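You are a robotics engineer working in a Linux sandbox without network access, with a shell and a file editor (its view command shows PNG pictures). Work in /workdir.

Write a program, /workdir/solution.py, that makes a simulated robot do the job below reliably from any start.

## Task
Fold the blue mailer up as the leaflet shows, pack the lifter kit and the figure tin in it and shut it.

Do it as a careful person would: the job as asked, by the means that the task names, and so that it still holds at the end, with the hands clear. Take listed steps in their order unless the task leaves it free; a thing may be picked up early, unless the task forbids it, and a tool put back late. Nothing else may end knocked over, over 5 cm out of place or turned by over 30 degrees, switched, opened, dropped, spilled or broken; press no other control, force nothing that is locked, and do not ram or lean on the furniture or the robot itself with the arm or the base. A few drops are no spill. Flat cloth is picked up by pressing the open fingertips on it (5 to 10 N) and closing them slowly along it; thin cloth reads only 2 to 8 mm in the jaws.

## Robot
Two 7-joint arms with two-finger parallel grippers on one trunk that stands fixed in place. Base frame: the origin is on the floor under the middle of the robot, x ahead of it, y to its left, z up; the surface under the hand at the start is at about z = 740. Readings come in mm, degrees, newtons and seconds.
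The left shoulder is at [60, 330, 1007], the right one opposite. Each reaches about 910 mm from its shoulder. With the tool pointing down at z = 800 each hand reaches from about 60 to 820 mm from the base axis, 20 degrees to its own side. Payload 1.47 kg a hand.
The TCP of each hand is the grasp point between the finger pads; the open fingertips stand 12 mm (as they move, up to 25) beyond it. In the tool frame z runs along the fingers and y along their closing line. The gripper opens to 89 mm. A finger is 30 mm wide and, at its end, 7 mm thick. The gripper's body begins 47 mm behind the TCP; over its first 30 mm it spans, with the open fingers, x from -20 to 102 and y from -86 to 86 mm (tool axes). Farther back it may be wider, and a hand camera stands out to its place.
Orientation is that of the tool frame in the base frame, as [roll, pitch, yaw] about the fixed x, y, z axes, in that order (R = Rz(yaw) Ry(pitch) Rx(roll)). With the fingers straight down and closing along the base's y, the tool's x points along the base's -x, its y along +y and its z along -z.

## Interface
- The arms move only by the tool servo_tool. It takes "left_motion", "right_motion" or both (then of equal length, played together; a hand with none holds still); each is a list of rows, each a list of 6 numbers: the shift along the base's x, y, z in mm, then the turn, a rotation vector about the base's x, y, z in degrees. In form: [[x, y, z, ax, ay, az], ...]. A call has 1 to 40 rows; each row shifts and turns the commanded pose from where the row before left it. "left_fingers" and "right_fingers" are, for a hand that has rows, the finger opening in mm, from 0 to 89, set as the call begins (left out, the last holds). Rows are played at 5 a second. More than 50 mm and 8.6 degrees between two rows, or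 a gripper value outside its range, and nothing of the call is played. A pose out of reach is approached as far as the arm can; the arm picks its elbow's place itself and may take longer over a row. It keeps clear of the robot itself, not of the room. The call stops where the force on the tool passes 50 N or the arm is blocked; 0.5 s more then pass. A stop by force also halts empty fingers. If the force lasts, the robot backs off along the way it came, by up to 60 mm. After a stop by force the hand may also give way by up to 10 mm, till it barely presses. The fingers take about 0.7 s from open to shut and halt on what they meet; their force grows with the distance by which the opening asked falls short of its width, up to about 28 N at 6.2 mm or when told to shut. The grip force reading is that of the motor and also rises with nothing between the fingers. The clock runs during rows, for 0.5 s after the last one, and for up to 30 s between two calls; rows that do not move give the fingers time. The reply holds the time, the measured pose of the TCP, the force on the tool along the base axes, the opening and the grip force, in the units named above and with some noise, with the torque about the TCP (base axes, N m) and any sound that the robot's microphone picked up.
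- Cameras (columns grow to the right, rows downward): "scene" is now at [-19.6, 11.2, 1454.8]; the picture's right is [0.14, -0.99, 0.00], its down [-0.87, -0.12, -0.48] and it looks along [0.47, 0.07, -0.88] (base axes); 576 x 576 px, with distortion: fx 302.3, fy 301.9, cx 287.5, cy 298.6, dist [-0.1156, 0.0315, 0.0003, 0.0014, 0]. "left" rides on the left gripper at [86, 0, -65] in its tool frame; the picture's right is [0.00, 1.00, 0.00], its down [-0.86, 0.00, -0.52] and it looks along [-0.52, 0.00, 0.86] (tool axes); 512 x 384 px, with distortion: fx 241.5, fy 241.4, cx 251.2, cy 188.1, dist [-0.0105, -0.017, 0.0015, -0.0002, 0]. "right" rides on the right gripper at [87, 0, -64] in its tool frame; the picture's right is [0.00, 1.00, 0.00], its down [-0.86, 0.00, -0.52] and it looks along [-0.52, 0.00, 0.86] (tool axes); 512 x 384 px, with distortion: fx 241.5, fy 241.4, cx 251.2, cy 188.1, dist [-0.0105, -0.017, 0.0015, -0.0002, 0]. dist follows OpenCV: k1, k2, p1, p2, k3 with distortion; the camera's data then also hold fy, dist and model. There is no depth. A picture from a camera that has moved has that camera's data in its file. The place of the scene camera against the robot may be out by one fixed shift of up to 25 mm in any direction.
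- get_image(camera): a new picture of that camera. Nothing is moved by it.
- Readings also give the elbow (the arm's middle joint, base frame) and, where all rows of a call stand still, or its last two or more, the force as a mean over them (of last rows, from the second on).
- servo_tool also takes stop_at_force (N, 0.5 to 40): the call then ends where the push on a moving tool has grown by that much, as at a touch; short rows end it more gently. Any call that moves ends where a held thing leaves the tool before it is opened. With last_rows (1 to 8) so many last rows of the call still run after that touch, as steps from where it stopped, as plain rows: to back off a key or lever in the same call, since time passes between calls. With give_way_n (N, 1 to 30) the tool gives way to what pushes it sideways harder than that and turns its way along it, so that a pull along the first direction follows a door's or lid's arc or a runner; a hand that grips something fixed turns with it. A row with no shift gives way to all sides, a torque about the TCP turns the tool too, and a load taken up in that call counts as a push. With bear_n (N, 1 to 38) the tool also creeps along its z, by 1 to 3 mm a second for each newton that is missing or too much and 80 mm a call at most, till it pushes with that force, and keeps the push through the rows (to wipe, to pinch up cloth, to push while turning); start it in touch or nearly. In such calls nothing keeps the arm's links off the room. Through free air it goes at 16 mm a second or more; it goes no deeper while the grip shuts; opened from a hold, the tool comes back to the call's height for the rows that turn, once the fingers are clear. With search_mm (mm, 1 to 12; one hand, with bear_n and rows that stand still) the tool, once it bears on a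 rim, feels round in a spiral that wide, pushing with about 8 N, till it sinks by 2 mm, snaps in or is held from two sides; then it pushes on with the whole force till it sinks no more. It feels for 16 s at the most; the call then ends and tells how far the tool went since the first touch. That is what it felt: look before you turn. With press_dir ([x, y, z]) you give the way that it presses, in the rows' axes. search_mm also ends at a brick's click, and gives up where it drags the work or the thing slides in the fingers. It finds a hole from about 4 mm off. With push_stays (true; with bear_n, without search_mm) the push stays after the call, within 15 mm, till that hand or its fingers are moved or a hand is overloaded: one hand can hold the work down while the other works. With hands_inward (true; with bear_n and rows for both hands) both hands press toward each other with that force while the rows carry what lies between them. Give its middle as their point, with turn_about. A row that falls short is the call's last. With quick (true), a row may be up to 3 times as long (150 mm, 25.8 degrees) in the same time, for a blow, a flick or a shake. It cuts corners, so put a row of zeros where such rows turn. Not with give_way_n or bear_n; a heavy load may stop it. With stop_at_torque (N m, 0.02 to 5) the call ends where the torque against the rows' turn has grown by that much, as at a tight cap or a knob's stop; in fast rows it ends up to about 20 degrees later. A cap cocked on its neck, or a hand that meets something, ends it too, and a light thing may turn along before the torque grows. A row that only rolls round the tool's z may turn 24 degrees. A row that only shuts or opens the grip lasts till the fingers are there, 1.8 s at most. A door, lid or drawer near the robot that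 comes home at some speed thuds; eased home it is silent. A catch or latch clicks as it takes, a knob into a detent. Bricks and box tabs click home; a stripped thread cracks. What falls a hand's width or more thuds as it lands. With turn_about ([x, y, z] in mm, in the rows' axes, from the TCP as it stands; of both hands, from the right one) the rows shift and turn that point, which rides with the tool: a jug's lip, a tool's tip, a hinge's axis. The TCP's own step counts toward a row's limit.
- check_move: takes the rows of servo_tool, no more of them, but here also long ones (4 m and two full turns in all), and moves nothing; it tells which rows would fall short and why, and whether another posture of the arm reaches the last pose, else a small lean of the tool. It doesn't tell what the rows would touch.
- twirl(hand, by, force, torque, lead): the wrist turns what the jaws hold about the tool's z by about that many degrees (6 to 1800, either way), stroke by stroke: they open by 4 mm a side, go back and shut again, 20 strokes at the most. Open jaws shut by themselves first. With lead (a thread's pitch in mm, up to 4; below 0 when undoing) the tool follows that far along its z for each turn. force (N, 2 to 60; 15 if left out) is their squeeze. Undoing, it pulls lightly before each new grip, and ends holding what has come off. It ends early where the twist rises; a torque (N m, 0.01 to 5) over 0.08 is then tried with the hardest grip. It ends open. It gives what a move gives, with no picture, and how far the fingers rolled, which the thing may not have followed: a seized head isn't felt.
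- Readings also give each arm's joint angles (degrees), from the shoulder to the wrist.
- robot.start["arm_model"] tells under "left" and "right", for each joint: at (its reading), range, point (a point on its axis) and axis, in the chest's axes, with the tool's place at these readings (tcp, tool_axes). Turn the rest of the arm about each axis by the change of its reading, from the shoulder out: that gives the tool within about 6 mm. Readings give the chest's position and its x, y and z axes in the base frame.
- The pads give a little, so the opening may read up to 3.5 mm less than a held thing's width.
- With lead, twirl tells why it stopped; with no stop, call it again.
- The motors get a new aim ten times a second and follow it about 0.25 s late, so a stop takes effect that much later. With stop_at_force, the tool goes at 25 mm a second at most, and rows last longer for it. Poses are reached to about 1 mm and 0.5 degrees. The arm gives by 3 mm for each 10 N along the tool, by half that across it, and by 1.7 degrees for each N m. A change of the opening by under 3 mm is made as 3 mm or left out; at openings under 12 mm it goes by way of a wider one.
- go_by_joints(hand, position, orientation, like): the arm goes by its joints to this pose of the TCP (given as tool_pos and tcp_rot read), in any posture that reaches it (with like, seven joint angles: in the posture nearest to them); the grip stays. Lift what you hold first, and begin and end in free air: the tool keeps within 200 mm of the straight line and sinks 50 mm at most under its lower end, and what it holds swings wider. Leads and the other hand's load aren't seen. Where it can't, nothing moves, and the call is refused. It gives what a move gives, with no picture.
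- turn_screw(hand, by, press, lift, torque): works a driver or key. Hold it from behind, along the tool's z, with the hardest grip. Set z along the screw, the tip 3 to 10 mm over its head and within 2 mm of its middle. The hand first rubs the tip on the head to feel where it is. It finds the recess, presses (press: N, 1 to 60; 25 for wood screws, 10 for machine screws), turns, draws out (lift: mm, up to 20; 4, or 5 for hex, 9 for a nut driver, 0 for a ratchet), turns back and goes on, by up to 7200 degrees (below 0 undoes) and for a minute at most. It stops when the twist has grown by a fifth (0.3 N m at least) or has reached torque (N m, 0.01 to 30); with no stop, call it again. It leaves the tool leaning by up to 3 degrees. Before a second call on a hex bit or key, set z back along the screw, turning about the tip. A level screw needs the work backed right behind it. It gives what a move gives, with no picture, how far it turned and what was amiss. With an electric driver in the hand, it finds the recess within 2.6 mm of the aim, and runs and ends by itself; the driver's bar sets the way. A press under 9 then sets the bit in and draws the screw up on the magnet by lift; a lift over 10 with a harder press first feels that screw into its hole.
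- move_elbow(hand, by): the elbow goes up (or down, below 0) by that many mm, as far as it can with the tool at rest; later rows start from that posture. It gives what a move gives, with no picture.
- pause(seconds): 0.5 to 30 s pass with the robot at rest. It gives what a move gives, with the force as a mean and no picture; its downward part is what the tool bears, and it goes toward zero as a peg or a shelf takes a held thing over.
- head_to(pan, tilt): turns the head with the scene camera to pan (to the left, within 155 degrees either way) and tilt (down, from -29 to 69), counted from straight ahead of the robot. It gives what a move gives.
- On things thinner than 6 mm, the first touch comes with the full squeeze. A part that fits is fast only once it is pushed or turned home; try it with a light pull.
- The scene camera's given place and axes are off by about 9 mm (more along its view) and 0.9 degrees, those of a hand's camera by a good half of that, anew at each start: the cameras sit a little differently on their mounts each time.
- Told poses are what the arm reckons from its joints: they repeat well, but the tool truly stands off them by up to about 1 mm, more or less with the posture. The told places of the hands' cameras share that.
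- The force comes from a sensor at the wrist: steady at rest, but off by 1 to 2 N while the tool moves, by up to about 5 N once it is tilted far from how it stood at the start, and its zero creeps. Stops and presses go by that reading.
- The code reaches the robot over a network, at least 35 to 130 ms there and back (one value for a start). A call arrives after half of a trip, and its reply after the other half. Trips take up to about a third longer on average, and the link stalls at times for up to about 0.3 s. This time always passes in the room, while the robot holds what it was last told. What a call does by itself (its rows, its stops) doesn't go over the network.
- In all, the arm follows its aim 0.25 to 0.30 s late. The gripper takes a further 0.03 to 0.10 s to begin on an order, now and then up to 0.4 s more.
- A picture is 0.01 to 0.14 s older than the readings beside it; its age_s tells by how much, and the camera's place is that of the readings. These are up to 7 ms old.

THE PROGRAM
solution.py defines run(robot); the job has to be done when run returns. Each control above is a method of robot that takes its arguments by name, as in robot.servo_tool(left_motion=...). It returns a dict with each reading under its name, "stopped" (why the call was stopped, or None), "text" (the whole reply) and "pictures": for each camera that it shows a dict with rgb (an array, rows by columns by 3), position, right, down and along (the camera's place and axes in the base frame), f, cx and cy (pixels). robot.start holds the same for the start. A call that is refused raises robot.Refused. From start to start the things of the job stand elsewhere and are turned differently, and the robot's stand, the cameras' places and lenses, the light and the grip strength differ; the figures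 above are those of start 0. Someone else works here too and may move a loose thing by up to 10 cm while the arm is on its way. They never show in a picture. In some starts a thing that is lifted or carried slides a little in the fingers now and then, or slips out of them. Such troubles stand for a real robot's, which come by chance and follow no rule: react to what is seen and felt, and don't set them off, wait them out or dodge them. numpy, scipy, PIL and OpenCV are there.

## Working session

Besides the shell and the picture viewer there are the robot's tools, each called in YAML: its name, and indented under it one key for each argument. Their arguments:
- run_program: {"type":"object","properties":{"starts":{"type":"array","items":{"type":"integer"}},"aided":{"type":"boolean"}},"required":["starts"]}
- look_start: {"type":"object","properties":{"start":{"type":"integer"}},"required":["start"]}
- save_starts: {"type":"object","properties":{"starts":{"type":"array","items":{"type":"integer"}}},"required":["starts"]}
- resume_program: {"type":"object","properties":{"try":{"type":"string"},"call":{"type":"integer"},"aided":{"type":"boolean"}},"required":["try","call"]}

Start 0 reads:
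time_s: 0.0
left_tool_pos: [470.9, 235.1, 978.5]
left_tcp_rot: [180.0, 0.1, -180.0]
left_ft_force: [0.0, 0.0, 0.0]
left_moment: [0.0, 0.0, 0.0]
left_gripper_width: 88.8
left_grip_force: 0.1
left_joint angles: [81.6, -21.8, -61.6, 124.5, -20.7, 67.6, -150.0]
left_elbow: [93.0, 421.7, 1288.0]
right_tool_pos: [439.9, -142.7, 1041.1]
right_tcp_rot: [180.0, 0.0, -179.9]
right_ft_force: [0.0, 0.0, 0.0]
right_moment: [0.0, 0.0, 0.0]
right_gripper_width: 88.8
right_grip_force: 0.0
right_joint angles: [83.4, -17.9, -49.9, 115.9, -14.0, 76.3, -141.8]
right_elbow: [92.9, -392.0, 1295.9]
chest position: [0.1, 0.2, 1007.0]
chest axes: [[1.0, 0.0004, 0.0], [-0.0004, 1.0, 0.0], [0.0, 0.0, 1.0]]
head pan, tilt: [7.8, 61.4]
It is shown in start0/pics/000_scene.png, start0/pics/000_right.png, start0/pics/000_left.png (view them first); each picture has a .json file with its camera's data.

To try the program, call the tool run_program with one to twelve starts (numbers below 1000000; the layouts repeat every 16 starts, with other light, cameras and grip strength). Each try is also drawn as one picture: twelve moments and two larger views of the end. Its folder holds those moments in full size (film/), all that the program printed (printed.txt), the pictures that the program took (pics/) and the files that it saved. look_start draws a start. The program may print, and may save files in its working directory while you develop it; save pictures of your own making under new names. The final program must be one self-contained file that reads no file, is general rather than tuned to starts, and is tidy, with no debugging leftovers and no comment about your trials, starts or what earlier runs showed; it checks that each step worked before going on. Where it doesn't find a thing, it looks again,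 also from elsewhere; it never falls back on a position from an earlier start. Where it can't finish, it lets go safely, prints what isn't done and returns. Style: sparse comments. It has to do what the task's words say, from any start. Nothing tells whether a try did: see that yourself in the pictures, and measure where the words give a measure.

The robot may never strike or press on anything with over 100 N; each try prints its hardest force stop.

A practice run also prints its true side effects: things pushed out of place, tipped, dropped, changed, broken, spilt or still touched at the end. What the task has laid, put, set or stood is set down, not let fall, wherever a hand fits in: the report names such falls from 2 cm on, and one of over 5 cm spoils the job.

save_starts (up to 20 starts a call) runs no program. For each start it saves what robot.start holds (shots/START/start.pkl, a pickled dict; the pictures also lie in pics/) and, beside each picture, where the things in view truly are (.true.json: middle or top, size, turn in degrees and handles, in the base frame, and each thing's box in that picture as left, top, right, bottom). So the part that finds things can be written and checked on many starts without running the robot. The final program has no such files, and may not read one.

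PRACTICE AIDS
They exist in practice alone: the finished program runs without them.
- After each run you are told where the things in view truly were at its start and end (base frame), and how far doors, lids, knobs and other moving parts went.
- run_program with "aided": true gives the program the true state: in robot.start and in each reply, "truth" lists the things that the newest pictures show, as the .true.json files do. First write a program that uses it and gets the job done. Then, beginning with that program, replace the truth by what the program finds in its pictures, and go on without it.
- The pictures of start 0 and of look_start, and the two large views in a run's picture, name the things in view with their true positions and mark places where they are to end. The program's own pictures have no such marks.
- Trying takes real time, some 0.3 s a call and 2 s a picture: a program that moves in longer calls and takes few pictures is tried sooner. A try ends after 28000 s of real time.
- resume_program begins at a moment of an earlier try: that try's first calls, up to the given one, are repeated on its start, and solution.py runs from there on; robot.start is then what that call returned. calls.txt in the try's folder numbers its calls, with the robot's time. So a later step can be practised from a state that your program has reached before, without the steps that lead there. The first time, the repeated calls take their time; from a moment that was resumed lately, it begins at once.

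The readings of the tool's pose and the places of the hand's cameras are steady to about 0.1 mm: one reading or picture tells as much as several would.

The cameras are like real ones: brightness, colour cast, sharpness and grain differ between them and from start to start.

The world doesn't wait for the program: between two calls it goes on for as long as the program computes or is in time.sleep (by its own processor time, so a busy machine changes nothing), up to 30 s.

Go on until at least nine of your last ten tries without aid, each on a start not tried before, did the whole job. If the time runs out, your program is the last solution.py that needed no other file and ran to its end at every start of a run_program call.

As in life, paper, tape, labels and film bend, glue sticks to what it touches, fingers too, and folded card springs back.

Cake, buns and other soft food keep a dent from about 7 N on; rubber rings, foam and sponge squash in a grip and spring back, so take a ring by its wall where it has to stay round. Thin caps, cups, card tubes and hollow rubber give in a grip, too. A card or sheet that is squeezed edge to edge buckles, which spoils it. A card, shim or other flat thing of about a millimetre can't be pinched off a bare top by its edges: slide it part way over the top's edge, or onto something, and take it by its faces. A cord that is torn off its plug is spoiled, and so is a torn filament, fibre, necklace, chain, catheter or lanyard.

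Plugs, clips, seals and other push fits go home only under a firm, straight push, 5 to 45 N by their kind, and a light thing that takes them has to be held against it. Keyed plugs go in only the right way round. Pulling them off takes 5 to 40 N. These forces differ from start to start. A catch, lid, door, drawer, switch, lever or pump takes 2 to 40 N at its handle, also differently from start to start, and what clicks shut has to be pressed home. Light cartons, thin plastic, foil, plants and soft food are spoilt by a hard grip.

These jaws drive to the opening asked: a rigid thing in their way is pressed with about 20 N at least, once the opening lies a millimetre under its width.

```bash
cd /workdir; ls -laR . | head -50; cat start0/pics/*.json; nproc; free -g; python3 -c "import numpy, scipy, cv2, PIL; print(numpy.__version__, scipy.__version__, cv2.__version__, PIL.__version__)"
```

```text
.:
total 16
drwxr-xr-x  4 agent agent 4096 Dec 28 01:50 .
drwxr-xr-x 22 root  root  4096 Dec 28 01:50 ..
drwxr-xr-x  2 agent agent 4096 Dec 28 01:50 pics
drwxr-xr-x  3 agent agent 4096 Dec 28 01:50 start0

./pics:
total 8
drwxr-xr-x 2 agent agent 4096 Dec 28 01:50 .
drwxr-xr-x 4 agent agent 4096 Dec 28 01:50 ..

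./start0:
total 12
drwxr-xr-x 3 agent agent 4096 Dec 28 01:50 .
drwxr-xr-x 4 agent agent 4096 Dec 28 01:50 ..
drwxr-xr-x 2 agent agent 4096 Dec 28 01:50 pics

./start0/pics:
total 1104
drwxr-xr-x 2 agent agent   4096 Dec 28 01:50 .
drwxr-xr-x 3 agent agent   4096 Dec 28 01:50 ..
-rw-r--r-- 1 agent agent    274 Jan  1  1970 000_left.json
-rw-r--r-- 1 agent agent 293126 Jan  1  1970 000_left.png
-rw-r--r-- 1 agent agent    273 Jan  1  1970 000_right.json
-rw-r--r-- 1 agent agent 308088 Jan  1  1970 000_right.png
-rw-r--r-- 1 agent agent    271 Jan  1  1970 000_scene.json
-rw-r--r-- 1 agent agent 502960 Jan  1  1970 000_scene.png
{"position": [384.4, 235.2, 1043.2], "right": [0.0002, 1.0, -0.0001], "down": [0.8556, -0.0002, 0.5178], "along": [0.5178, -0.0002, -0.8556], "f": 241.5, "cx": 251.2, "cy": 188.1, "fy": 241.4, "dist": [-0.0105, -0.017, 0.0015, -0.0002, 0], "model": "radial", "age_s": 0.037}{"position": [352.8, -142.8, 1105.8], "right": [-0.0007, 1.0, 0.0001], "down": [0.8562, 0.0006, 0.5167], "along": [0.5167, 0.0004, -0.8562], "f": 241.5, "cx": 251.2, "cy": 188.1, "fy": 241.4, "dist": [-0.0105, -0.017, 0.0015, -0.0002, 0], "model": "radial", "age_s": 0.023}{"position": [-19.6, 11.2, 1454.8], "right": [0.1356, -0.9908, 0.0], "down": [-0.8698, -0.1191, -0.4789], "along": [0.4745, 0.065, -0.8779], "f": 302.3, "cx": 287.5, "cy": 298.6, "fy": 301.9, "dist": [-0.1156, 0.0315, 0.0003, 0.0014, 0], "model": "radial", "age_s": 0.03}2
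               total        used        free      shared  buff/cache   available
Mem:               3           0           3           0           0           3
Swap:              0           0           0
2.3.5 1.16.1 4.12.0 12.3.0
```

View /workdir/start0/pics/000_scene.png

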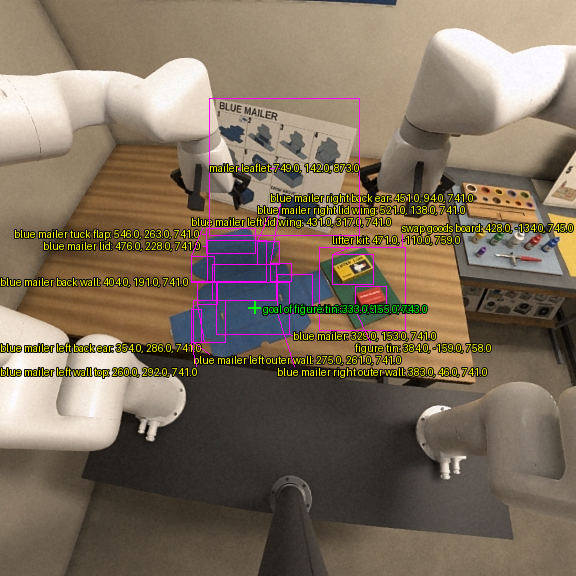

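View /workdir/start0/pics/000_right.png

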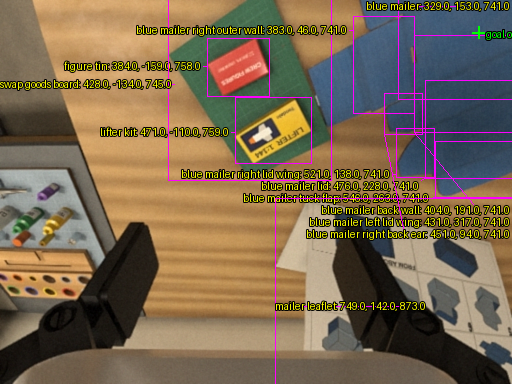

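View /workdir/start0/pics/000_left.png

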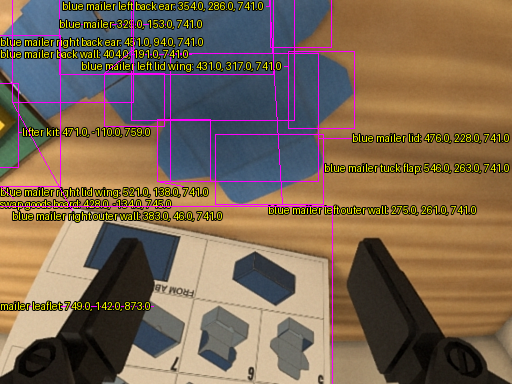

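save_starts:
  starts: [0,1,2,3,4,5,6,7,8,9,10,11,12,13,14,15]

```text
shots/0: start.pkl, pics/000_scene.true.json, pics/000_right.true.json, pics/000_left.true.json
shots/1: start.pkl, pics/000_scene.true.json, pics/000_right.true.json, pics/000_left.true.json
shots/2: start.pkl, pics/000_scene.true.json, pics/000_right.true.json, pics/000_left.true.json
shots/3: start.pkl, pics/000_scene.true.json, pics/000_right.true.json, pics/000_left.true.json
shots/4: start.pkl, pics/000_scene.true.json, pics/000_right.true.json, pics/000_left.true.json
shots/5: start.pkl, pics/000_scene.true.json, pics/000_right.true.json, pics/000_left.true.json
shots/6: start.pkl, pics/000_scene.true.json, pics/000_right.true.json, pics/000_left.true.json
shots/7: start.pkl, pics/000_scene.true.json, pics/000_right.true.json, pics/000_left.true.json
shots/8: start.pkl, pics/000_scene.true.json, pics/000_right.true.json, pics/000_left.true.json
shots/9: start.pkl, pics/000_scene.true.json, pics/000_right.true.json, pics/000_left.true.json
shots/10: start.pkl, pics/000_scene.true.json, pics/000_right.true.json, pics/000_left.true.json
shots/11: start.pkl, pics/000_scene.true.json, pics/000_right.true.json, pics/000_left.true.json
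shots/12: start.pkl, pics/000_scene.true.json, pics/000_right.true.json, pics/000_left.true.json
shots/13: start.pkl, pics/000_scene.true.json, pics/000_right.true.json, pics/000_left.true.json
shots/14: start.pkl, pics/000_scene.true.json, pics/000_right.true.json, pics/000_left.true.json
shots/15: start.pkl, pics/000_scene.true.json, pics/000_right.true.json, pics/000_left.true.json
```

```bash
cd /workdir; ls -R shots/0; python3 -c "
import json
d=json.load(open('shots/0/pics/000_scene.true.json'))
print(type(d))
for t in (d if isinstance(d,list) else d.items()): print(t)
"; python3 -c "
import pickle
d=pickle.load(open('shots/0/start.pkl','rb'))
for k,v in d.items():
    if k=='pictures':
        for c,p in v.items(): print(c,{a:(b if a!='rgb' else b.shape) for a,b in p.items()})
    else: print(k,v)
"
```

```text
shots/0:
pics
start.pkl

shots/0/pics:
000_left.json
000_left.png
000_left.true.json
000_right.json
000_right.png
000_right.true.json
000_scene.json
000_scene.png
000_scene.true.json
<class 'dict'>
('time_s', 0.0)
('things', [{'name': 'blue mailer', 'centre': [329.0, 153.0, 741.0], 'size': [176.0, 103.0, 3.0], 'yaw': -63.0, 'tilt': 0, 'foot_top_z': [740.0, 743.0], 'box': [216, 282, 289, 334]}, {'name': 'lifter kit', 'centre': [471.0, -110.0, 759.0], 'size': [100.0, 52.0, 19.0], 'yaw': -58.0, 'tilt': 0, 'foot_top_z': [750.0, 769.0], 'box': [332, 254, 373, 284]}, {'name': 'blue mailer inside', 'top': [333.0, 155.0, 743.0], 'size': [132.0, 76.0], 'yaw': -63.0}, {'name': 'figure tin', 'centre': [384.0, -159.0, 758.0], 'size': [70.0, 44.0, 17.0], 'yaw': -65.0, 'tilt': 0, 'foot_top_z': [750.0, 767.0], 'box': [355, 286, 386, 310]}, {'name': 'blue mailer lid', 'centre': [476.0, 228.0, 741.0], 'moves': 'turns', 'axis': [0.45, -0.89, 0.0], 'pivot': [432.0, 205.0, 741.0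], 'now': -0.0, 'shut_open': [90.0, 0.0], 'box': [207, 240, 266, 281]}, {'name': 'blue mailer tuck flap', 'centre': [546.0, 263.0, 741.0], 'handles': [[564.0, 272.0, 741.0]], 'moves': 'turns', 'axis': [0.45, -0.89, 0.0], 'pivot': [521.0, 250.0, 741.0], 'now': -0.0, 'shut_open': [90.0, 0.0], 'box': [206, 228, 255, 253]}, {'name': 'blue mailer back wall', 'centre': [404.0, 191.0, 741.0], 'moves': 'turns', 'axis': [0.45, -0.89, 0.0], 'pivot': [375.0, 177.0, 741.0], 'now': -0.0, 'shut_open': [90.0, 0.0], 'box': [212, 264, 276, 300]}, {'name': 'blue mailer left lid wing', 'centre': [431.0, 317.0, 741.0], 'handles': [[429.0, 342.0, 741.0]], 'moves': 'turns', 'axis': [0.89, 0.45, 0.0], 'pivot': [440.0, 296.0, 741.0], 'now': 0.0, 'shut_open': [90.0, 0.0], 'box': [191, 256, 214, 281]}, {'name': 'blue mailer right lid wing', 'centre': [521.0, 138.0, 741.0], 'handles': [[540.0, 122.0, 741.0]], 'moves': 'turns', 'axis': [-0.89, -0.45, 0.0], 'pivot': [509.0, 158.0, 741.0], 'now': 0.0, 'shut_open': [90.0, 0.0], 'box': [257, 241, 279, 264]}, {'name': 'blue mailer left back ear', 'centre': [354.0, 286.0, 741.0], 'handles': [[343.0, 300.0, 741.0]], 'moves': 'turns', 'axis': [0.89, 0.45, 0.0], 'pivot': [366.0, 267.0, 741.0], 'now': 0.0, 'shut_open': [90.0, 0.0], 'box': [197, 282, 217, 304]}, {'name': 'blue mailer right back ear', 'centre': [451.0, 94.0, 741.0], 'handles': [[455.0, 77.0, 741.0]], 'moves': 'turns', 'axis': [-0.89, -0.45, 0.0], 'pivot': [442.0, 115.0, 741.0], 'now': 0.0, 'shut_open': [90.0, 0.0], 'box': [270, 263, 291, 281]}, {'name': 'swap goods board', 'centre': [428.0, -134.0, 745.0], 'size': [150.0, 220.0, 10.0], 'yaw': -61.0, 'tilt': 0, 'foot_top_z': [740.0, 750.0], 'box': [319, 247, 405, 330]}, {'name': 'blue mailer left outer wall', 'centre': [275.0, 261.0, 741.0], 'moves':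 'turns', 'axis': [0.89, 0.45, 0.0], 'pivot': [290.0, 232.0, 741.0], 'now': -0.0, 'shut_open': [90.0, 0.0], 'box': [193, 300, 225, 342]}, {'name': 'blue mailer right outer wall', 'centre': [383.0, 46.0, 741.0], 'moves': 'turns', 'axis': [-0.89, -0.45, 0.0], 'pivot': [369.0, 75.0, 741.0], 'now': -0.0, 'shut_open': [90.0, 0.0], 'box': [277, 274, 312, 313]}, {'name': 'blue mailer left wall top', 'centre': [260.0, 292.0, 741.0], 'moves': 'turns', 'axis': [0.89, 0.45, 0.0], 'pivot': [261.0, 289.0, 741.0], 'now': -0.0, 'shut_open': [90.0, 0.0], 'box': [191, 309, 201, 342]}, {'name': 'mailer leaflet', 'centre': [749.0, 142.0, 873.0], 'size': [420.0, 193.0, 265.0], 'yaw': -105.0, 'tilt': 0, 'foot_top_z': [740.0, 1005.0], 'box': [209, 98, 359, 235]}])
stopped None
text time_s: 0.0
left_tool_pos: [470.9, 235.1, 978.5]
left_tcp_rot: [180.0, 0.1, -180.0]
left_ft_force: [0.0, 0.0, 0.0]
left_moment: [0.0, 0.0, 0.0]
left_gripper_width: 88.8
left_grip_force: 0.1
left_joint angles: [81.6, -21.8, -61.6, 124.5, -20.7, 67.6, -150.0]
left_elbow: [93.0, 421.7, 1288.0]
right_tool_pos: [439.9, -142.7, 1041.1]
right_tcp_rot: [180.0, 0.0, -179.9]
right_ft_force: [0.0, 0.0, 0.0]
right_moment: [0.0, 0.0, 0.0]
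right_gripper_width: 88.8
right_grip_force: 0.0
right_joint angles: [83.4, -17.9, -49.9, 115.9, -14.0, 76.3, -141.8]
right_elbow: [92.9, -392.0, 1295.9]
chest position: [0.1, 0.2, 1007.0]
chest axes: [[1.0, 0.0004, 0.0], [-0.0004, 1.0, 0.0], [0.0, 0.0, 1.0]]
head pan, tilt: [7.8, 61.4]
time_s 0.0
left_tool_pos [470.9, 235.1, 978.5]
left_tcp_rot [180.0, 0.1, -180.0]
left_ft_force [0.0, 0.0, 0.0]
left_moment [0.0, 0.0, 0.0]
left_gripper_width 88.8
left_grip_force 0.1
left_joint angles [81.6, -21.8, -61.6, 124.5, -20.7, 67.6, -150.0]
left_elbow [93.0, 421.7, 1288.0]
right_tool_pos [439.9, -142.7, 1041.1]
right_tcp_rot [180.0, 0.0, -179.9]
right_ft_force [0.0, 0.0, 0.0]
right_moment [0.0, 0.0, 0.0]
right_gripper_width 88.8
right_grip_force 0.0
right_joint angles [83.4, -17.9, -49.9, 115.9, -14.0, 76.3, -141.8]
right_elbow [92.9, -392.0, 1295.9]
chest position [0.1, 0.2, 1007.0]
chest axes [[1.0, 0.0004, 0.0], [-0.0004, 1.0, 0.0], [0.0, 0.0, 1.0]]
head pan, tilt [7.8, 61.4]
scene {'position': array([ -19.6,   11.2, 1454.8]), 'right': array([ 0.1356, -0.9908,  0.    ]), 'down': array([-0.8698, -0.1191, -0.4789]), 'along': array([ 0.4745,  0.065 , -0.8779]), 'f': 302.3, 'cx': 287.5, 'cy': 298.6, 'fy': 301.9, 'dist': array([-0.1156,  0.0315,  0.0003,  0.0014,  0.    ]), 'model': 'radial', 'age_s': 0.03, 'rgb': (576, 576, 3)}
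right {'position': array([ 352.8, -142.8, 1105.8]), 'right': array([-7.e-04,  1.e+00,  1.e-04]), 'down': array([8.562e-01, 6.000e-04, 5.167e-01]), 'along': array([ 5.167e-01,  4.000e-04, -8.562e-01]), 'f': 241.5, 'cx': 251.2, 'cy': 188.1, 'fy': 241.4, 'dist': array([-0.0105, -0.017 ,  0.0015, -0.0002,  0.    ]), 'model': 'radial', 'age_s': 0.023, 'rgb': (384, 512, 3)}
left {'position': array([ 384.4,  235.2, 1043.2]), 'right': array([ 2.e-04,  1.e+00, -1.e-04]), 'down': array([ 8.556e-01, -2.000e-04,  5.178e-01]), 'along': array([ 5.178e-01, -2.000e-04, -8.556e-01]), 'f': 241.5, 'cx': 251.2, 'cy': 188.1, 'fy': 241.4, 'dist': array([-0.0105, -0.017 ,  0.0015, -0.0002,  0.    ]), 'model': 'radial', 'age_s': 0.037, 'rgb': (384, 512, 3)}
arm_model {'left': {'at': [81.57, -21.82, -61.55, 124.5, -20.71, 67.62, -150.01], 'range': [[-175.0, 175.0], [-116.0, 118.0], [-175.0, 175.0], [-3.0, 181.0], [-175.0, 175.0], [-95.0, 178.0], [-175.0, 175.0]], 'point': [[60.0, 330.0, 0.0], [60.0, 330.0, 0.0], [44.0, 437.7, 272.0], [93.1, 421.5, 281.3], [405.0, 273.1, 218.3], [405.0, 273.1, 218.3], [470.9, 235.1, 121.3]], 'axis': [[0.0, 0.0, -1.0], [0.9892, 0.1467, 0.0], [0.0545, -0.3677, -0.9284], [0.3515, 0.8773, -0.3268], [-0.8011, 0.4625, 0.3799], [0.5001, 0.866, 0.0003], [-0.0009, 0.0002, 1.0]], 'slides': [False, False, False, False, False, False, False], 'tcp': [471.1, 235.0, -28.5], 'tool_axes': [[-1.0, 0.0002, -0.0009], [0.0002, 1.0, -0.0002], [0.0009, -0.0002, -1.0]]}, 'right': {'at': [83.36, -17.89, -49.95, 115.86, -14.01, 76.3, -141.84], 'range': [[-175.0, 175.0], [-116.0, 118.0], [-175.0, 175.0], [-3.0, 181.0], [-175.0, 175.0], [-95.0, 178.0], [-175.0, 175.0]], 'point': [[60.0, -330.0, 0.0], [60.0, -330.0, 0.0], [49.6, -419.4, 278.8], [93.2, -392.1, 289.2], [380.3, -190.1, 281.0],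 [380.3, -190.1, 281.0], [440.0, -143.1, 184.0]], 'axis': [[0.0, 0.0, 1.0], [-0.9933, 0.1156, 0.0], [-0.0355, -0.3052, 0.9516], [-0.555, 0.7979, 0.2352], [0.7634, 0.6008, -0.2372], [-0.6185, 0.7858, 0.0], [-0.0003, -0.0002, -1.0]], 'slides': [False, False, False, False, False, False, False], 'tcp': [439.9, -143.1, 34.2], 'tool_axes': [[-1.0, -0.0008, 0.0003], [-0.0008, 1.0, -0.0002], [-0.0003, -0.0002, -1.0]]}}
```

```bash
cd /workdir; python3 -c "
import json
for s in range(16):
    d=json.load(open(f'shots/{s}/pics/000_scene.true.json'))
    print('---',s)
    for t in d['things']:
        if 'moves' in t: continue
        print('  ',t['name'],t.get('centre',t.get('top')),t['size'],t['yaw'])
"
python3 -c "
from PIL import Image
ims=[Image.open(f'shots/{s}/pics/000_scene.png').crop((96,60,480,400)) for s in range(16)]
W,H=ims[0].size
M=Image.new('RGB',(W*4,H*4))
for i,im in enumerate(ims): M.paste(im,((i%4)*W,(i//4)*H))
M.save('/tmp/m.png')
"
```

```text
--- 0
   blue mailer [329.0, 153.0, 741.0] [176.0, 103.0, 3.0] -63.0
   lifter kit [471.0, -110.0, 759.0] [100.0, 52.0, 19.0] -58.0
   blue mailer inside [333.0, 155.0, 743.0] [132.0, 76.0] -63.0
   figure tin [384.0, -159.0, 758.0] [70.0, 44.0, 17.0] -65.0
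   swap goods board [428.0, -134.0, 745.0] [150.0, 220.0, 10.0] -61.0
   mailer leaflet [749.0, 142.0, 873.0] [420.0, 193.0, 265.0] -105.0
--- 1
   blue mailer [334.0, 108.0, 741.0] [176.0, 103.0, 3.0] -118.0
   lifter kit [430.0, -341.0, 759.0] [100.0, 52.0, 19.0] -107.0
   blue mailer inside [338.0, 106.0, 743.0] [132.0, 76.0] -118.0
   figure tin [336.0, -307.0, 758.0] [70.0, 44.0, 17.0] -114.0
   swap goods board [383.0, -324.0, 745.0] [150.0, 220.0, 10.0] -110.0
--- 2
   blue mailer [335.0, 181.0, 741.0] [176.0, 103.0, 3.0] -106.0
   lifter kit [397.0, -107.0, 759.0] [100.0, 52.0, 19.0] -2.0
   blue mailer inside [339.0, 179.0, 743.0] [132.0, 76.0] -106.0
   figure tin [389.0, -207.0, 758.0] [70.0, 44.0, 17.0] -9.0
--- 3
   blue mailer [330.0, 93.0, 741.0] [176.0, 103.0, 3.0] -83.0
   lifter kit [479.0, -245.0, 759.0] [100.0, 52.0, 19.0] -9.0
   blue mailer inside [334.0, 94.0, 743.0] [132.0, 76.0] -83.0
   figure tin [459.0, -343.0, 758.0] [70.0, 44.0, 17.0] -16.0
   swap goods board [469.0, -294.0, 745.0] [150.0, 220.0, 10.0] -12.0
--- 4
   blue mailer [303.0, 73.0, 741.0] [176.0, 103.0, 3.0] -87.0
   lifter kit [379.0, -351.0, 759.0] [100.0, 52.0, 19.0] 169.0
   blue mailer inside [307.0, 74.0, 743.0] [132.0, 76.0] -87.0
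   figure tin [402.0, -254.0, 758.0] [70.0, 44.0, 17.0] 162.0
   swap goods board [391.0, -302.0, 745.0] [150.0, 220.0, 10.0] 166.0
--- 5
   blue mailer [508.0, 207.0, 741.0] [176.0, 103.0, 3.0] -109.0
   lifter kit [552.0, -245.0, 759.0] [100.0, 52.0, 19.0] -133.0
   blue mailer inside [512.0, 206.0, 743.0] [132.0, 76.0] -109.0
   figure tin [482.0, -173.0, 758.0] [70.0, 44.0, 17.0] -140.0
   swap goods board [517.0, -209.0, 745.0] [150.0, 220.0, 10.0] -136.0
--- 6
   blue mailer [370.0, 131.0, 741.0] [176.0, 103.0, 3.0] -78.0
   lifter kit [507.0, -256.0, 759.0] [100.0, 52.0, 19.0] -118.0
   blue mailer inside [374.0, 132.0, 743.0] [132.0, 76.0] -78.0
   figure tin [421.0, -204.0, 758.0] [70.0, 44.0, 17.0] -125.0
   swap goods board [464.0, -230.0, 745.0] [150.0, 220.0, 10.0] -121.0
   yellow paint bottle [631.0, -544.0, 781.0] [24.0, 24.0, 62.0] -90.0
   needle oil bottle [575.0, -544.0, 771.0] [17.0, 17.0, 42.0] -90.0
--- 7
   blue mailer [316.0, 176.0, 741.0] [176.0, 103.0, 3.0] -95.0
   lifter kit [426.0, -217.0, 759.0] [100.0, 52.0, 19.0] 106.0
   blue mailer inside [320.0, 176.0, 743.0] [132.0, 76.0] -95.0
   figure tin [524.0, -196.0, 758.0] [70.0, 44.0, 17.0] 99.0
   swap goods board [475.0, -206.0, 745.0] [150.0, 220.0, 10.0] 103.0
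--- 8
   blue mailer [369.0, 71.0, 741.0] [176.0, 103.0, 3.0] -116.0
   lifter kit [434.0, -287.0, 759.0] [100.0, 52.0, 19.0] 78.0
   blue mailer inside [373.0, 70.0, 743.0] [132.0, 76.0] -116.0
   figure tin [530.0, -313.0, 758.0] [70.0, 44.0, 17.0] 71.0
   swap goods board [482.0, -300.0, 745.0] [150.0, 220.0, 10.0] 75.0
--- 9
   blue mailer [391.0, 98.0, 741.0] [176.0, 103.0, 3.0] -96.0
   lifter kit [457.0, -238.0, 759.0] [100.0, 52.0, 19.0] 113.0
   blue mailer inside [395.0, 98.0, 743.0] [132.0, 76.0] -96.0
   figure tin [551.0, -204.0, 758.0] [70.0, 44.0, 17.0] 106.0
   swap goods board [504.0, -221.0, 745.0] [150.0, 220.0, 10.0] 110.0
--- 10
   blue mailer [357.0, 179.0, 741.0] [176.0, 103.0, 3.0] -124.0
   lifter kit [467.0, -132.0, 759.0] [100.0, 52.0, 19.0] 11.0
   blue mailer inside [360.0, 177.0, 743.0] [132.0, 76.0] -124.0
   figure tin [481.0, -231.0, 758.0] [70.0, 44.0, 17.0] 4.0
   swap goods board [474.0, -182.0, 745.0] [150.0, 220.0, 10.0] 8.0
--- 11
   blue mailer [442.0, 231.0, 741.0] [176.0, 103.0, 3.0] -87.0
   lifter kit [441.0, -127.0, 759.0] [100.0, 52.0, 19.0] 41.0
   blue mailer inside [446.0, 231.0, 743.0] [132.0, 76.0] -87.0
   figure tin [502.0, -205.0, 758.0] [70.0, 44.0, 17.0] 34.0
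   swap goods board [472.0, -166.0, 745.0] [150.0, 220.0, 10.0] 38.0
--- 12
   blue mailer [353.0, 183.0, 741.0] [176.0, 103.0, 3.0] -83.0
   lifter kit [455.0, -86.0, 759.0] [100.0, 52.0, 19.0] 32.0
   blue mailer inside [357.0, 184.0, 743.0] [132.0, 76.0] -83.0
   figure tin [503.0, -174.0, 758.0] [70.0, 44.0, 17.0] 25.0
   swap goods board [479.0, -130.0, 745.0] [150.0, 220.0, 10.0] 29.0
--- 13
   blue mailer [523.0, 218.0, 741.0] [176.0, 103.0, 3.0] -74.0
   lifter kit [513.0, -136.0, 759.0] [100.0, 52.0, 19.0] 17.0
   blue mailer inside [526.0, 219.0, 743.0] [132.0, 76.0] -74.0
   figure tin [537.0, -234.0, 758.0] [70.0, 44.0, 17.0] 10.0
   swap goods board [525.0, -185.0, 745.0] [150.0, 220.0, 10.0] 14.0
--- 14
   blue mailer [342.0, 149.0, 741.0] [176.0, 103.0, 3.0] -87.0
   lifter kit [373.0, -216.0, 759.0] [100.0, 52.0, 19.0] 80.0
   blue mailer inside [346.0, 150.0, 743.0] [132.0, 76.0] -87.0
   figure tin [471.0, -239.0, 758.0] [70.0, 44.0, 17.0] 73.0
   swap goods board [422.0, -227.0, 745.0] [150.0, 220.0, 10.0] 77.0
--- 15
   blue mailer [332.0, 109.0, 741.0] [176.0, 103.0, 3.0] -112.0
   lifter kit [394.0, -345.0, 759.0] [100.0, 52.0, 19.0] -117.0
   blue mailer inside [336.0, 108.0, 743.0] [132.0, 76.0] -112.0
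   figure tin [308.0, -295.0, 758.0] [70.0, 44.0, 17.0] -124.0
   mailer leaflet [747.0, 169.0, 873.0] [420.0, 193.0, 265.0] -86.0
```

View /tmp/m.png

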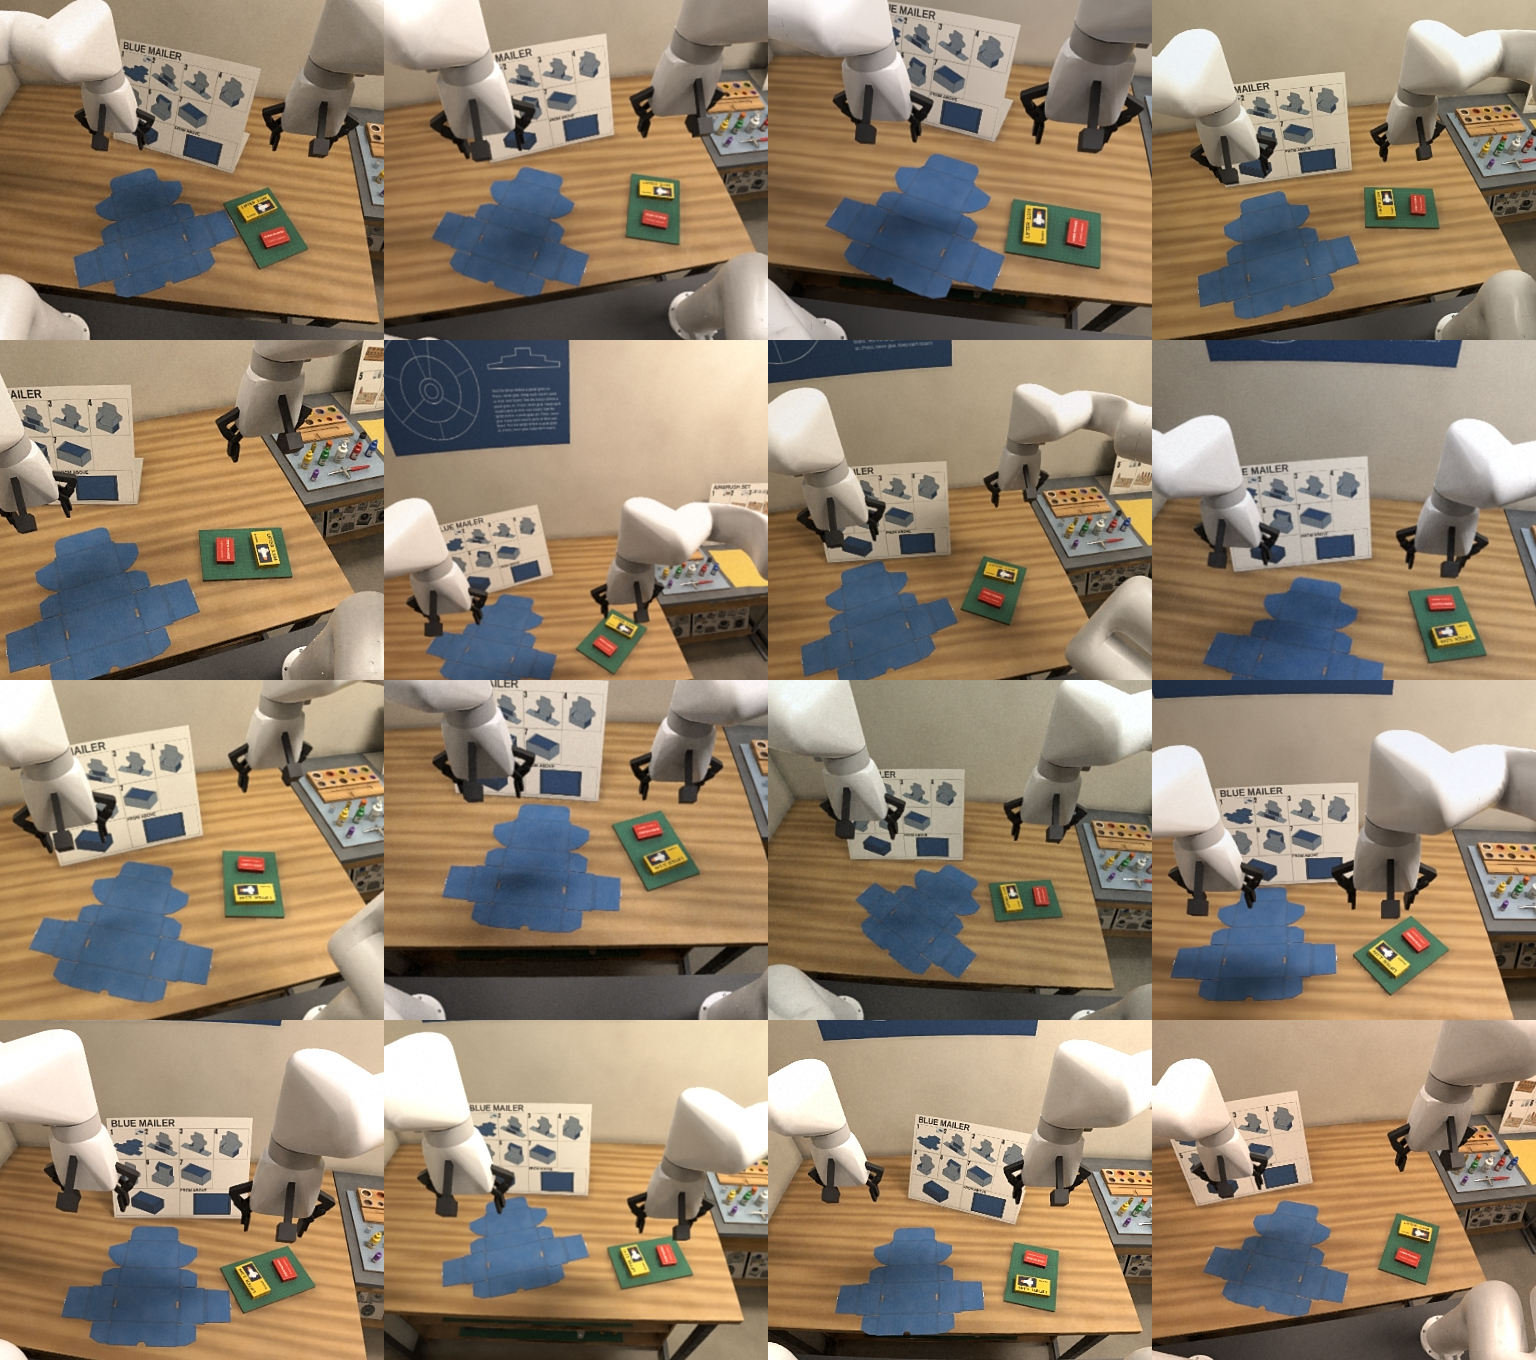

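```bash
mkdir -p /workdir/dev; cd /workdir; cat > solution.py <<'EOF'
import numpy as np, json
from scipy.spatial.transform import Rotation as Rot

def RM(rpy): return Rot.from_euler('xyz', rpy, degrees=True).as_matrix()
class B:
    def __init__(s, robot):
        s.r=robot; s.last=robot.start
        s.p={h:np.array(robot.start[h+'_tool_pos'],float) for h in('left','right')}
        s.R={h:RM(robot.start[h+'_tcp_rot']) for h in('left','right')}
    def go(s,h,p,R=None,f=None,step=40,**kw):
        R=s.R[h] if R is None else R
        d=np.array(p,float)-s.p[h]; w=np.degrees(Rot.from_matrix(R@s.R[h].T).as_rotvec())
        n=int(max(1,np.ceil(np.linalg.norm(d)/step),np.ceil(np.linalg.norm(w)/8)))
        rows=[list(map(float,np.r_[d,w]/n))]*n
        a={h+'_motion':rows}
        if f is not None: a[h+'_fingers']=f
        o=s.r.servo_tool(**a,**kw); s.last=o
        s.p[h]=np.array(p,float); s.R[h]=R
        print(h,p,o[h+'_tool_pos'],o[h+'_tcp_rot'],o['stopped'],list(o['pictures']))
        return o
def tool(z,y):
    z=np.array(z,float); z/=np.linalg.norm(z); y=np.array(y,float); y-=z*(y@z); y/=np.linalg.norm(y)
    return np.c_[np.cross(y,z),y,z]
def run(robot):
    b=B(robot)
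    print(robot.start.keys())
    # leaflet at 749,142 facing direction yaw 165
    n=np.array([np.cos(np.radians(-15)),np.sin(np.radians(-15)),0]); l=np.array([-n[1],n[0],0])
    c=np.array([749,142,873.])
    up=np.array([0,0,1.])
    for off,dz in [(100,40),(0,40),(-100,40),(-100,-40),(100,-40)]:
        z=n*np.cos(np.radians(55))-up*np.sin(np.radians(55))
        R=tool(z,l)
        o=b.go('left',c-n*110+l*off+up*(dz+30),R)
        o=robot.get_image(camera='left')
    print(o['text'])
    b.go('left',[400,235,1000],tool([0,0,-1],[0,1,0]))
    u=np.array([0.89,0.45,0]); v=np.array([-0.45,0.89,0]); m=np.array([329,153,741.])
    z=-up*np.cos(np.radians(31))-u*np.sin(np.radians(31))
    R=tool(z,v)
    for a,bb,hh in [(40,0,330),(0,100,150),(0,-100,150),(-80,0,150),(170,0,170)]:
        cam=m+u*a+v*bb+up*hh
        b.go('left',cam-R@np.array([86,0,-65]),R)
        robot.get_image(camera='left')
    robot.get_image(camera='scene')
EOF
```

```text
(no output)
```

run_program:
  starts: [0]
  aided: true

```text
start 0: the program ran to its end; ended at 21 s after 22 calls; force stops 0; side effects: none; picture: runs/002_start0/film.png
truly, at the start (base frame, mm): blue mailer middle [329.0, 153.0, 741.0], turned -63.0 degrees; lifter kit middle [471.0, -110.0, 759.0], turned -58.0 degrees; blue mailer inside top [333.0, 155.0, 743.0], turned -63.0 degrees; figure tin middle [384.0, -159.0, 758.0], turned -65.0 degrees; blue mailer lid middle [476.0, 228.0, 741.0], turned to -0.0 degrees (shut 90.0, open 0.0); blue mailer tuck flap middle [546.0, 263.0, 741.0], turned to -0.0 degrees (shut 90.0, open 0.0); blue mailer back wall middle [404.0, 191.0, 741.0], turned to -0.0 degrees (shut 90.0, open 0.0); blue mailer left lid wing middle [431.0, 317.0, 741.0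], turned to 0.0 degrees (shut 90.0, open 0.0); blue mailer right lid wing middle [521.0, 138.0, 741.0], turned to 0.0 degrees (shut 90.0, open 0.0); blue mailer left back ear middle [354.0, 286.0, 741.0], turned to 0.0 degrees (shut 90.0, open 0.0); blue mailer right back ear middle [451.0, 94.0, 741.0], turned to 0.0 degrees (shut 90.0, open 0.0); swap goods board middle [428.0, -134.0, 745.0], turned -61.0 degrees; blue mailer left outer wall middle [275.0, 261.0, 741.0], turned to -0.0 degrees (shut 90.0, open 0.0); blue mailer right outer wall middle [383.0, 46.0, 741.0], turned to -0.0 degrees (shut 90.0, open 0.0); blue mailer left wall top middle [260.0, 292.0, 741.0], turned to -0.0 degrees (shut 90.0, open 0.0); mailer leaflet middle [749.0, 142.0, 873.0], turned -105.0 degrees
truly, at the end (base frame, mm): blue mailer middle [329.0, 153.0, 741.0], turned -63.0 degrees; lifter kit middle [471.0, -110.0, 759.0], turned -58.0 degrees; blue mailer inside top [333.0, 155.0, 743.0], turned -63.0 degrees; figure tin middle [384.0, -159.0, 758.0], turned -65.0 degrees; blue mailer tuck flap middle [546.0, 263.0, 741.0], turned to -0.0 degrees (shut 90.0, open 0.0); blue mailer lid middle [476.0, 228.0, 741.0], turned to -0.0 degrees (shut 90.0, open 0.0); blue mailer right lid wing middle [521.0, 138.0, 741.0], turned to 0.0 degrees (shut 90.0, open 0.0); blue mailer left lid wing middle [431.0, 317.0, 741.0], turned to 0.0 degrees (shut 90.0, open 0.0); blue mailer back wall middle [404.0, 191.0, 741.0], turned to -0.0 degrees (shut 90.0, open 0.0); blue mailer right back ear middle [451.0, 94.0, 741.0], turned to 0.0 degrees (shut 90.0, open 0.0); blue mailer left back ear middle [354.0, 286.0, 741.0], turned to 0.0 degrees (shut 90.0, open 0.0); mailer leaflet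 middle [749.0, 142.0, 873.0], turned -105.0 degrees; blue mailer right outer wall middle [383.0, 46.0, 741.0], turned to -0.0 degrees (shut 90.0, open 0.0); blue mailer left outer wall middle [275.0, 261.0, 741.0], turned to -0.0 degrees (shut 90.0, open 0.0); blue mailer right wall top middle [399.0, 15.0, 741.0], turned to -0.0 degrees (shut 90.0, open 0.0); blue mailer left wall top middle [260.0, 292.0, 741.0], turned to -0.0 degrees (shut 90.0, open 0.0)
truly, parts that move: blue mailer lid turns from 90 (shut) to 0 (open) degrees: -0 at the start, -0 to -0 on the way, -0 at the end; blue mailer tuck flap turns from 90 (shut) to 0 (open) degrees: -0 at the start, -0 to -0 on the way, -0 at the end; blue mailer back wall turns from 90 (shut) to 0 (open) degrees: -0 at the start, -0 to -0 on the way, -0 at the end; blue mailer left lid wing turns from 90 (shut) to 0 (open) degrees: 0 at the start, 0 to 0 on the way, 0 at the end; blue mailer right lid wing turns from 90 (shut) to 0 (open) degrees: 0 at the start, 0 to 0 on the way, 0 at the end; blue mailer left back ear turns from 90 (shut) to 0 (open) degrees: 0 at the start, 0 to 0 on the way, 0 at the end; blue mailer right back ear turns from 90 (shut) to 0 (open) degrees: 0 at the start, 0 to 0 on the way, 0 at the end; blue mailer left outer wall turns from 90 (shut) to 0 (open) degrees: -0 at the start, -0 to -0 on the way, -0 at the end
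dict_keys(['stopped', 'text', 'time_s', 'left_tool_pos', 'left_tcp_rot', 'left_ft_force', 'left_moment', 'left_gripper_width', 'left_grip_force', 'left_joint angles', 'left_elbow', 'right_tool_pos', 'right_tcp_rot', 'right_ft_force', 'right_moment', 'right_gripper_width', 'right_grip_force', 'right_joint angles', 'right_elbow', 'chest position', 'chest axes', 'head pan, tilt', 'truth', 'pictures', 'arm_model'])
left [668.63006362 267.06267759 943.        ] [669.3, 267.2, 943.5] [-179.9, 34.7, 165.1] None []
left [642.74815911 170.47009496 943.        ] [643.2, 170.0, 942.9] [-180.0, 34.9, 165.0] None []
left [616.8662546   73.87751233 943.        ] [617.7, 74.6, 943.3] [-180.0, 34.9, 165.0] None []
left [616.8662546   73.87751233 863.        ] [616.9, 73.7, 862.9] [180.0, 35.0, 164.9] None []
left [668.63006362 267.06267759 863.        ] [669.8, 266.0, 863.1] [-179.9, 35.0, 164.9] None []
taken
left [400, 235, 1000] [400.9, 234.5, 1000.2] [-180.0, 0.1, -180.0] None []
left [400.6162983  189.21048791 971.03898567] [401.8, 189.0, 971.9] [180.0, -31.2, -153.3] None []
left [320.0162983  260.21048791 791.03898567] [320.8, 259.5, 791.2] [-179.9, -31.2, -153.1] None []
left [410.0162983   82.21048791 791.03898567] [411.2, 81.9, 791.1] [-180.0, -31.0, -153.1] None []
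left [293.8162983  135.21048791 791.03898567] [294.8, 134.9, 791.4] [-179.9, -30.8, -153.1] None []
left [516.3162983  247.71048791 811.03898567] [518.1, 247.8, 811.7] [-179.9, -31.0, -153.1] None []
```

```bash
cd /workdir; ls -R runs/002_start0; cat runs/002_start0/calls.txt | head -30
```

```text
runs/002_start0:
calls.txt
film
film.png
pics
printed.txt
solution.py

runs/002_start0/film:
00_0s.png
01_0s.png
02_5s.png
03_5s.png
04_11s.png
05_11s.png
06_17s.png
07_17s.png
08_21s.png
09_21s.png
10_21s.png
11_21s.png

runs/002_start0/pics:
000_left.json
000_left.png
000_right.json
000_right.png
000_scene.json
000_scene.png
002_left.json
002_left.png
004_left.json
004_left.png
007_left.json
007_left.png
009_left.json
009_left.png
011_left.json
011_left.png
015_left.json
015_left.png
017_left.json
017_left.png
020_left.json
020_left.png
022_left.json
022_left.png
024_left.json
024_left.png
025_scene.json
025_scene.png
1 1.9 s servo_tool
2 2.0 s get_image
3 3.4 s servo_tool
4 3.4 s get_image
5 5.5 s servo_tool
6 5.5 s get_image
7 6.6 s servo_tool
8 6.7 s get_image
9 8.3 s servo_tool
10 8.3 s get_image
11 11.4 s servo_tool
12 13.2 s servo_tool
13 13.3 s get_image
14 15.1 s servo_tool
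15 15.2 s get_image
16 16.9 s servo_tool
17 17.0 s get_image
18 18.4 s servo_tool
19 18.5 s get_image
20 20.7 s servo_tool
21 20.8 s get_image
22 20.9 s get_image
```

```bash
cd /workdir; cat > dev/mont.py <<'EOF'
import sys
from PIL import Image, ImageDraw
import os
def mont(files,out,cols=2,scale=1.0,rot=0,crop=None):
    ims=[]
    for f in files:
        im=Image.open(f).convert('RGB')
        if crop: im=im.crop(crop)
        if rot: im=im.rotate(rot,expand=True)
        im=im.resize((int(im.width*scale),int(im.height*scale)),Image.LANCZOS)
        ImageDraw.Draw(im).text((3,3),os.path.basename(f),fill=(255,255,0))
        ims.append(im)
    W=max(i.width for i in ims);H=max(i.height for i in ims)
    rows=(len(ims)+cols-1)//cols
    M=Image.new('RGB',(W*cols,H*rows))
    for i,im in enumerate(ims): M.paste(im,((i%cols)*W,(i//cols)*H))
    M.save(out)
if __name__=='__main__':
    import argparse
    a=argparse.ArgumentParser(); a.add_argument('files',nargs='+'); a.add_argument('-o',default='/tmp/m.png'); a.add_argument('-c',type=int,default=2); a.add_argument('-s',type=float,default=1); a.add_argument('-r',type=float,default=0); a.add_argument('--crop',type=int,nargs=4)
    x=a.parse_args(); mont(x.files,x.o,x.c,x.s,x.r,x.crop)
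EOF
P=runs/002_start0/pics; python3 dev/mont.py $P/002_left.png $P/007_left.png $P/011_left.png $P/009_left.png -s 1.8 -r 180 -o /tmp/m.png;  python3 dev/mont.py $P/015_left.png $P/017_left.png $P/020_left.png $P/022_left.png $P/024_left.png -s 1.6 -r 180 -o /tmp/m2.png
```

```text
(no output)
```

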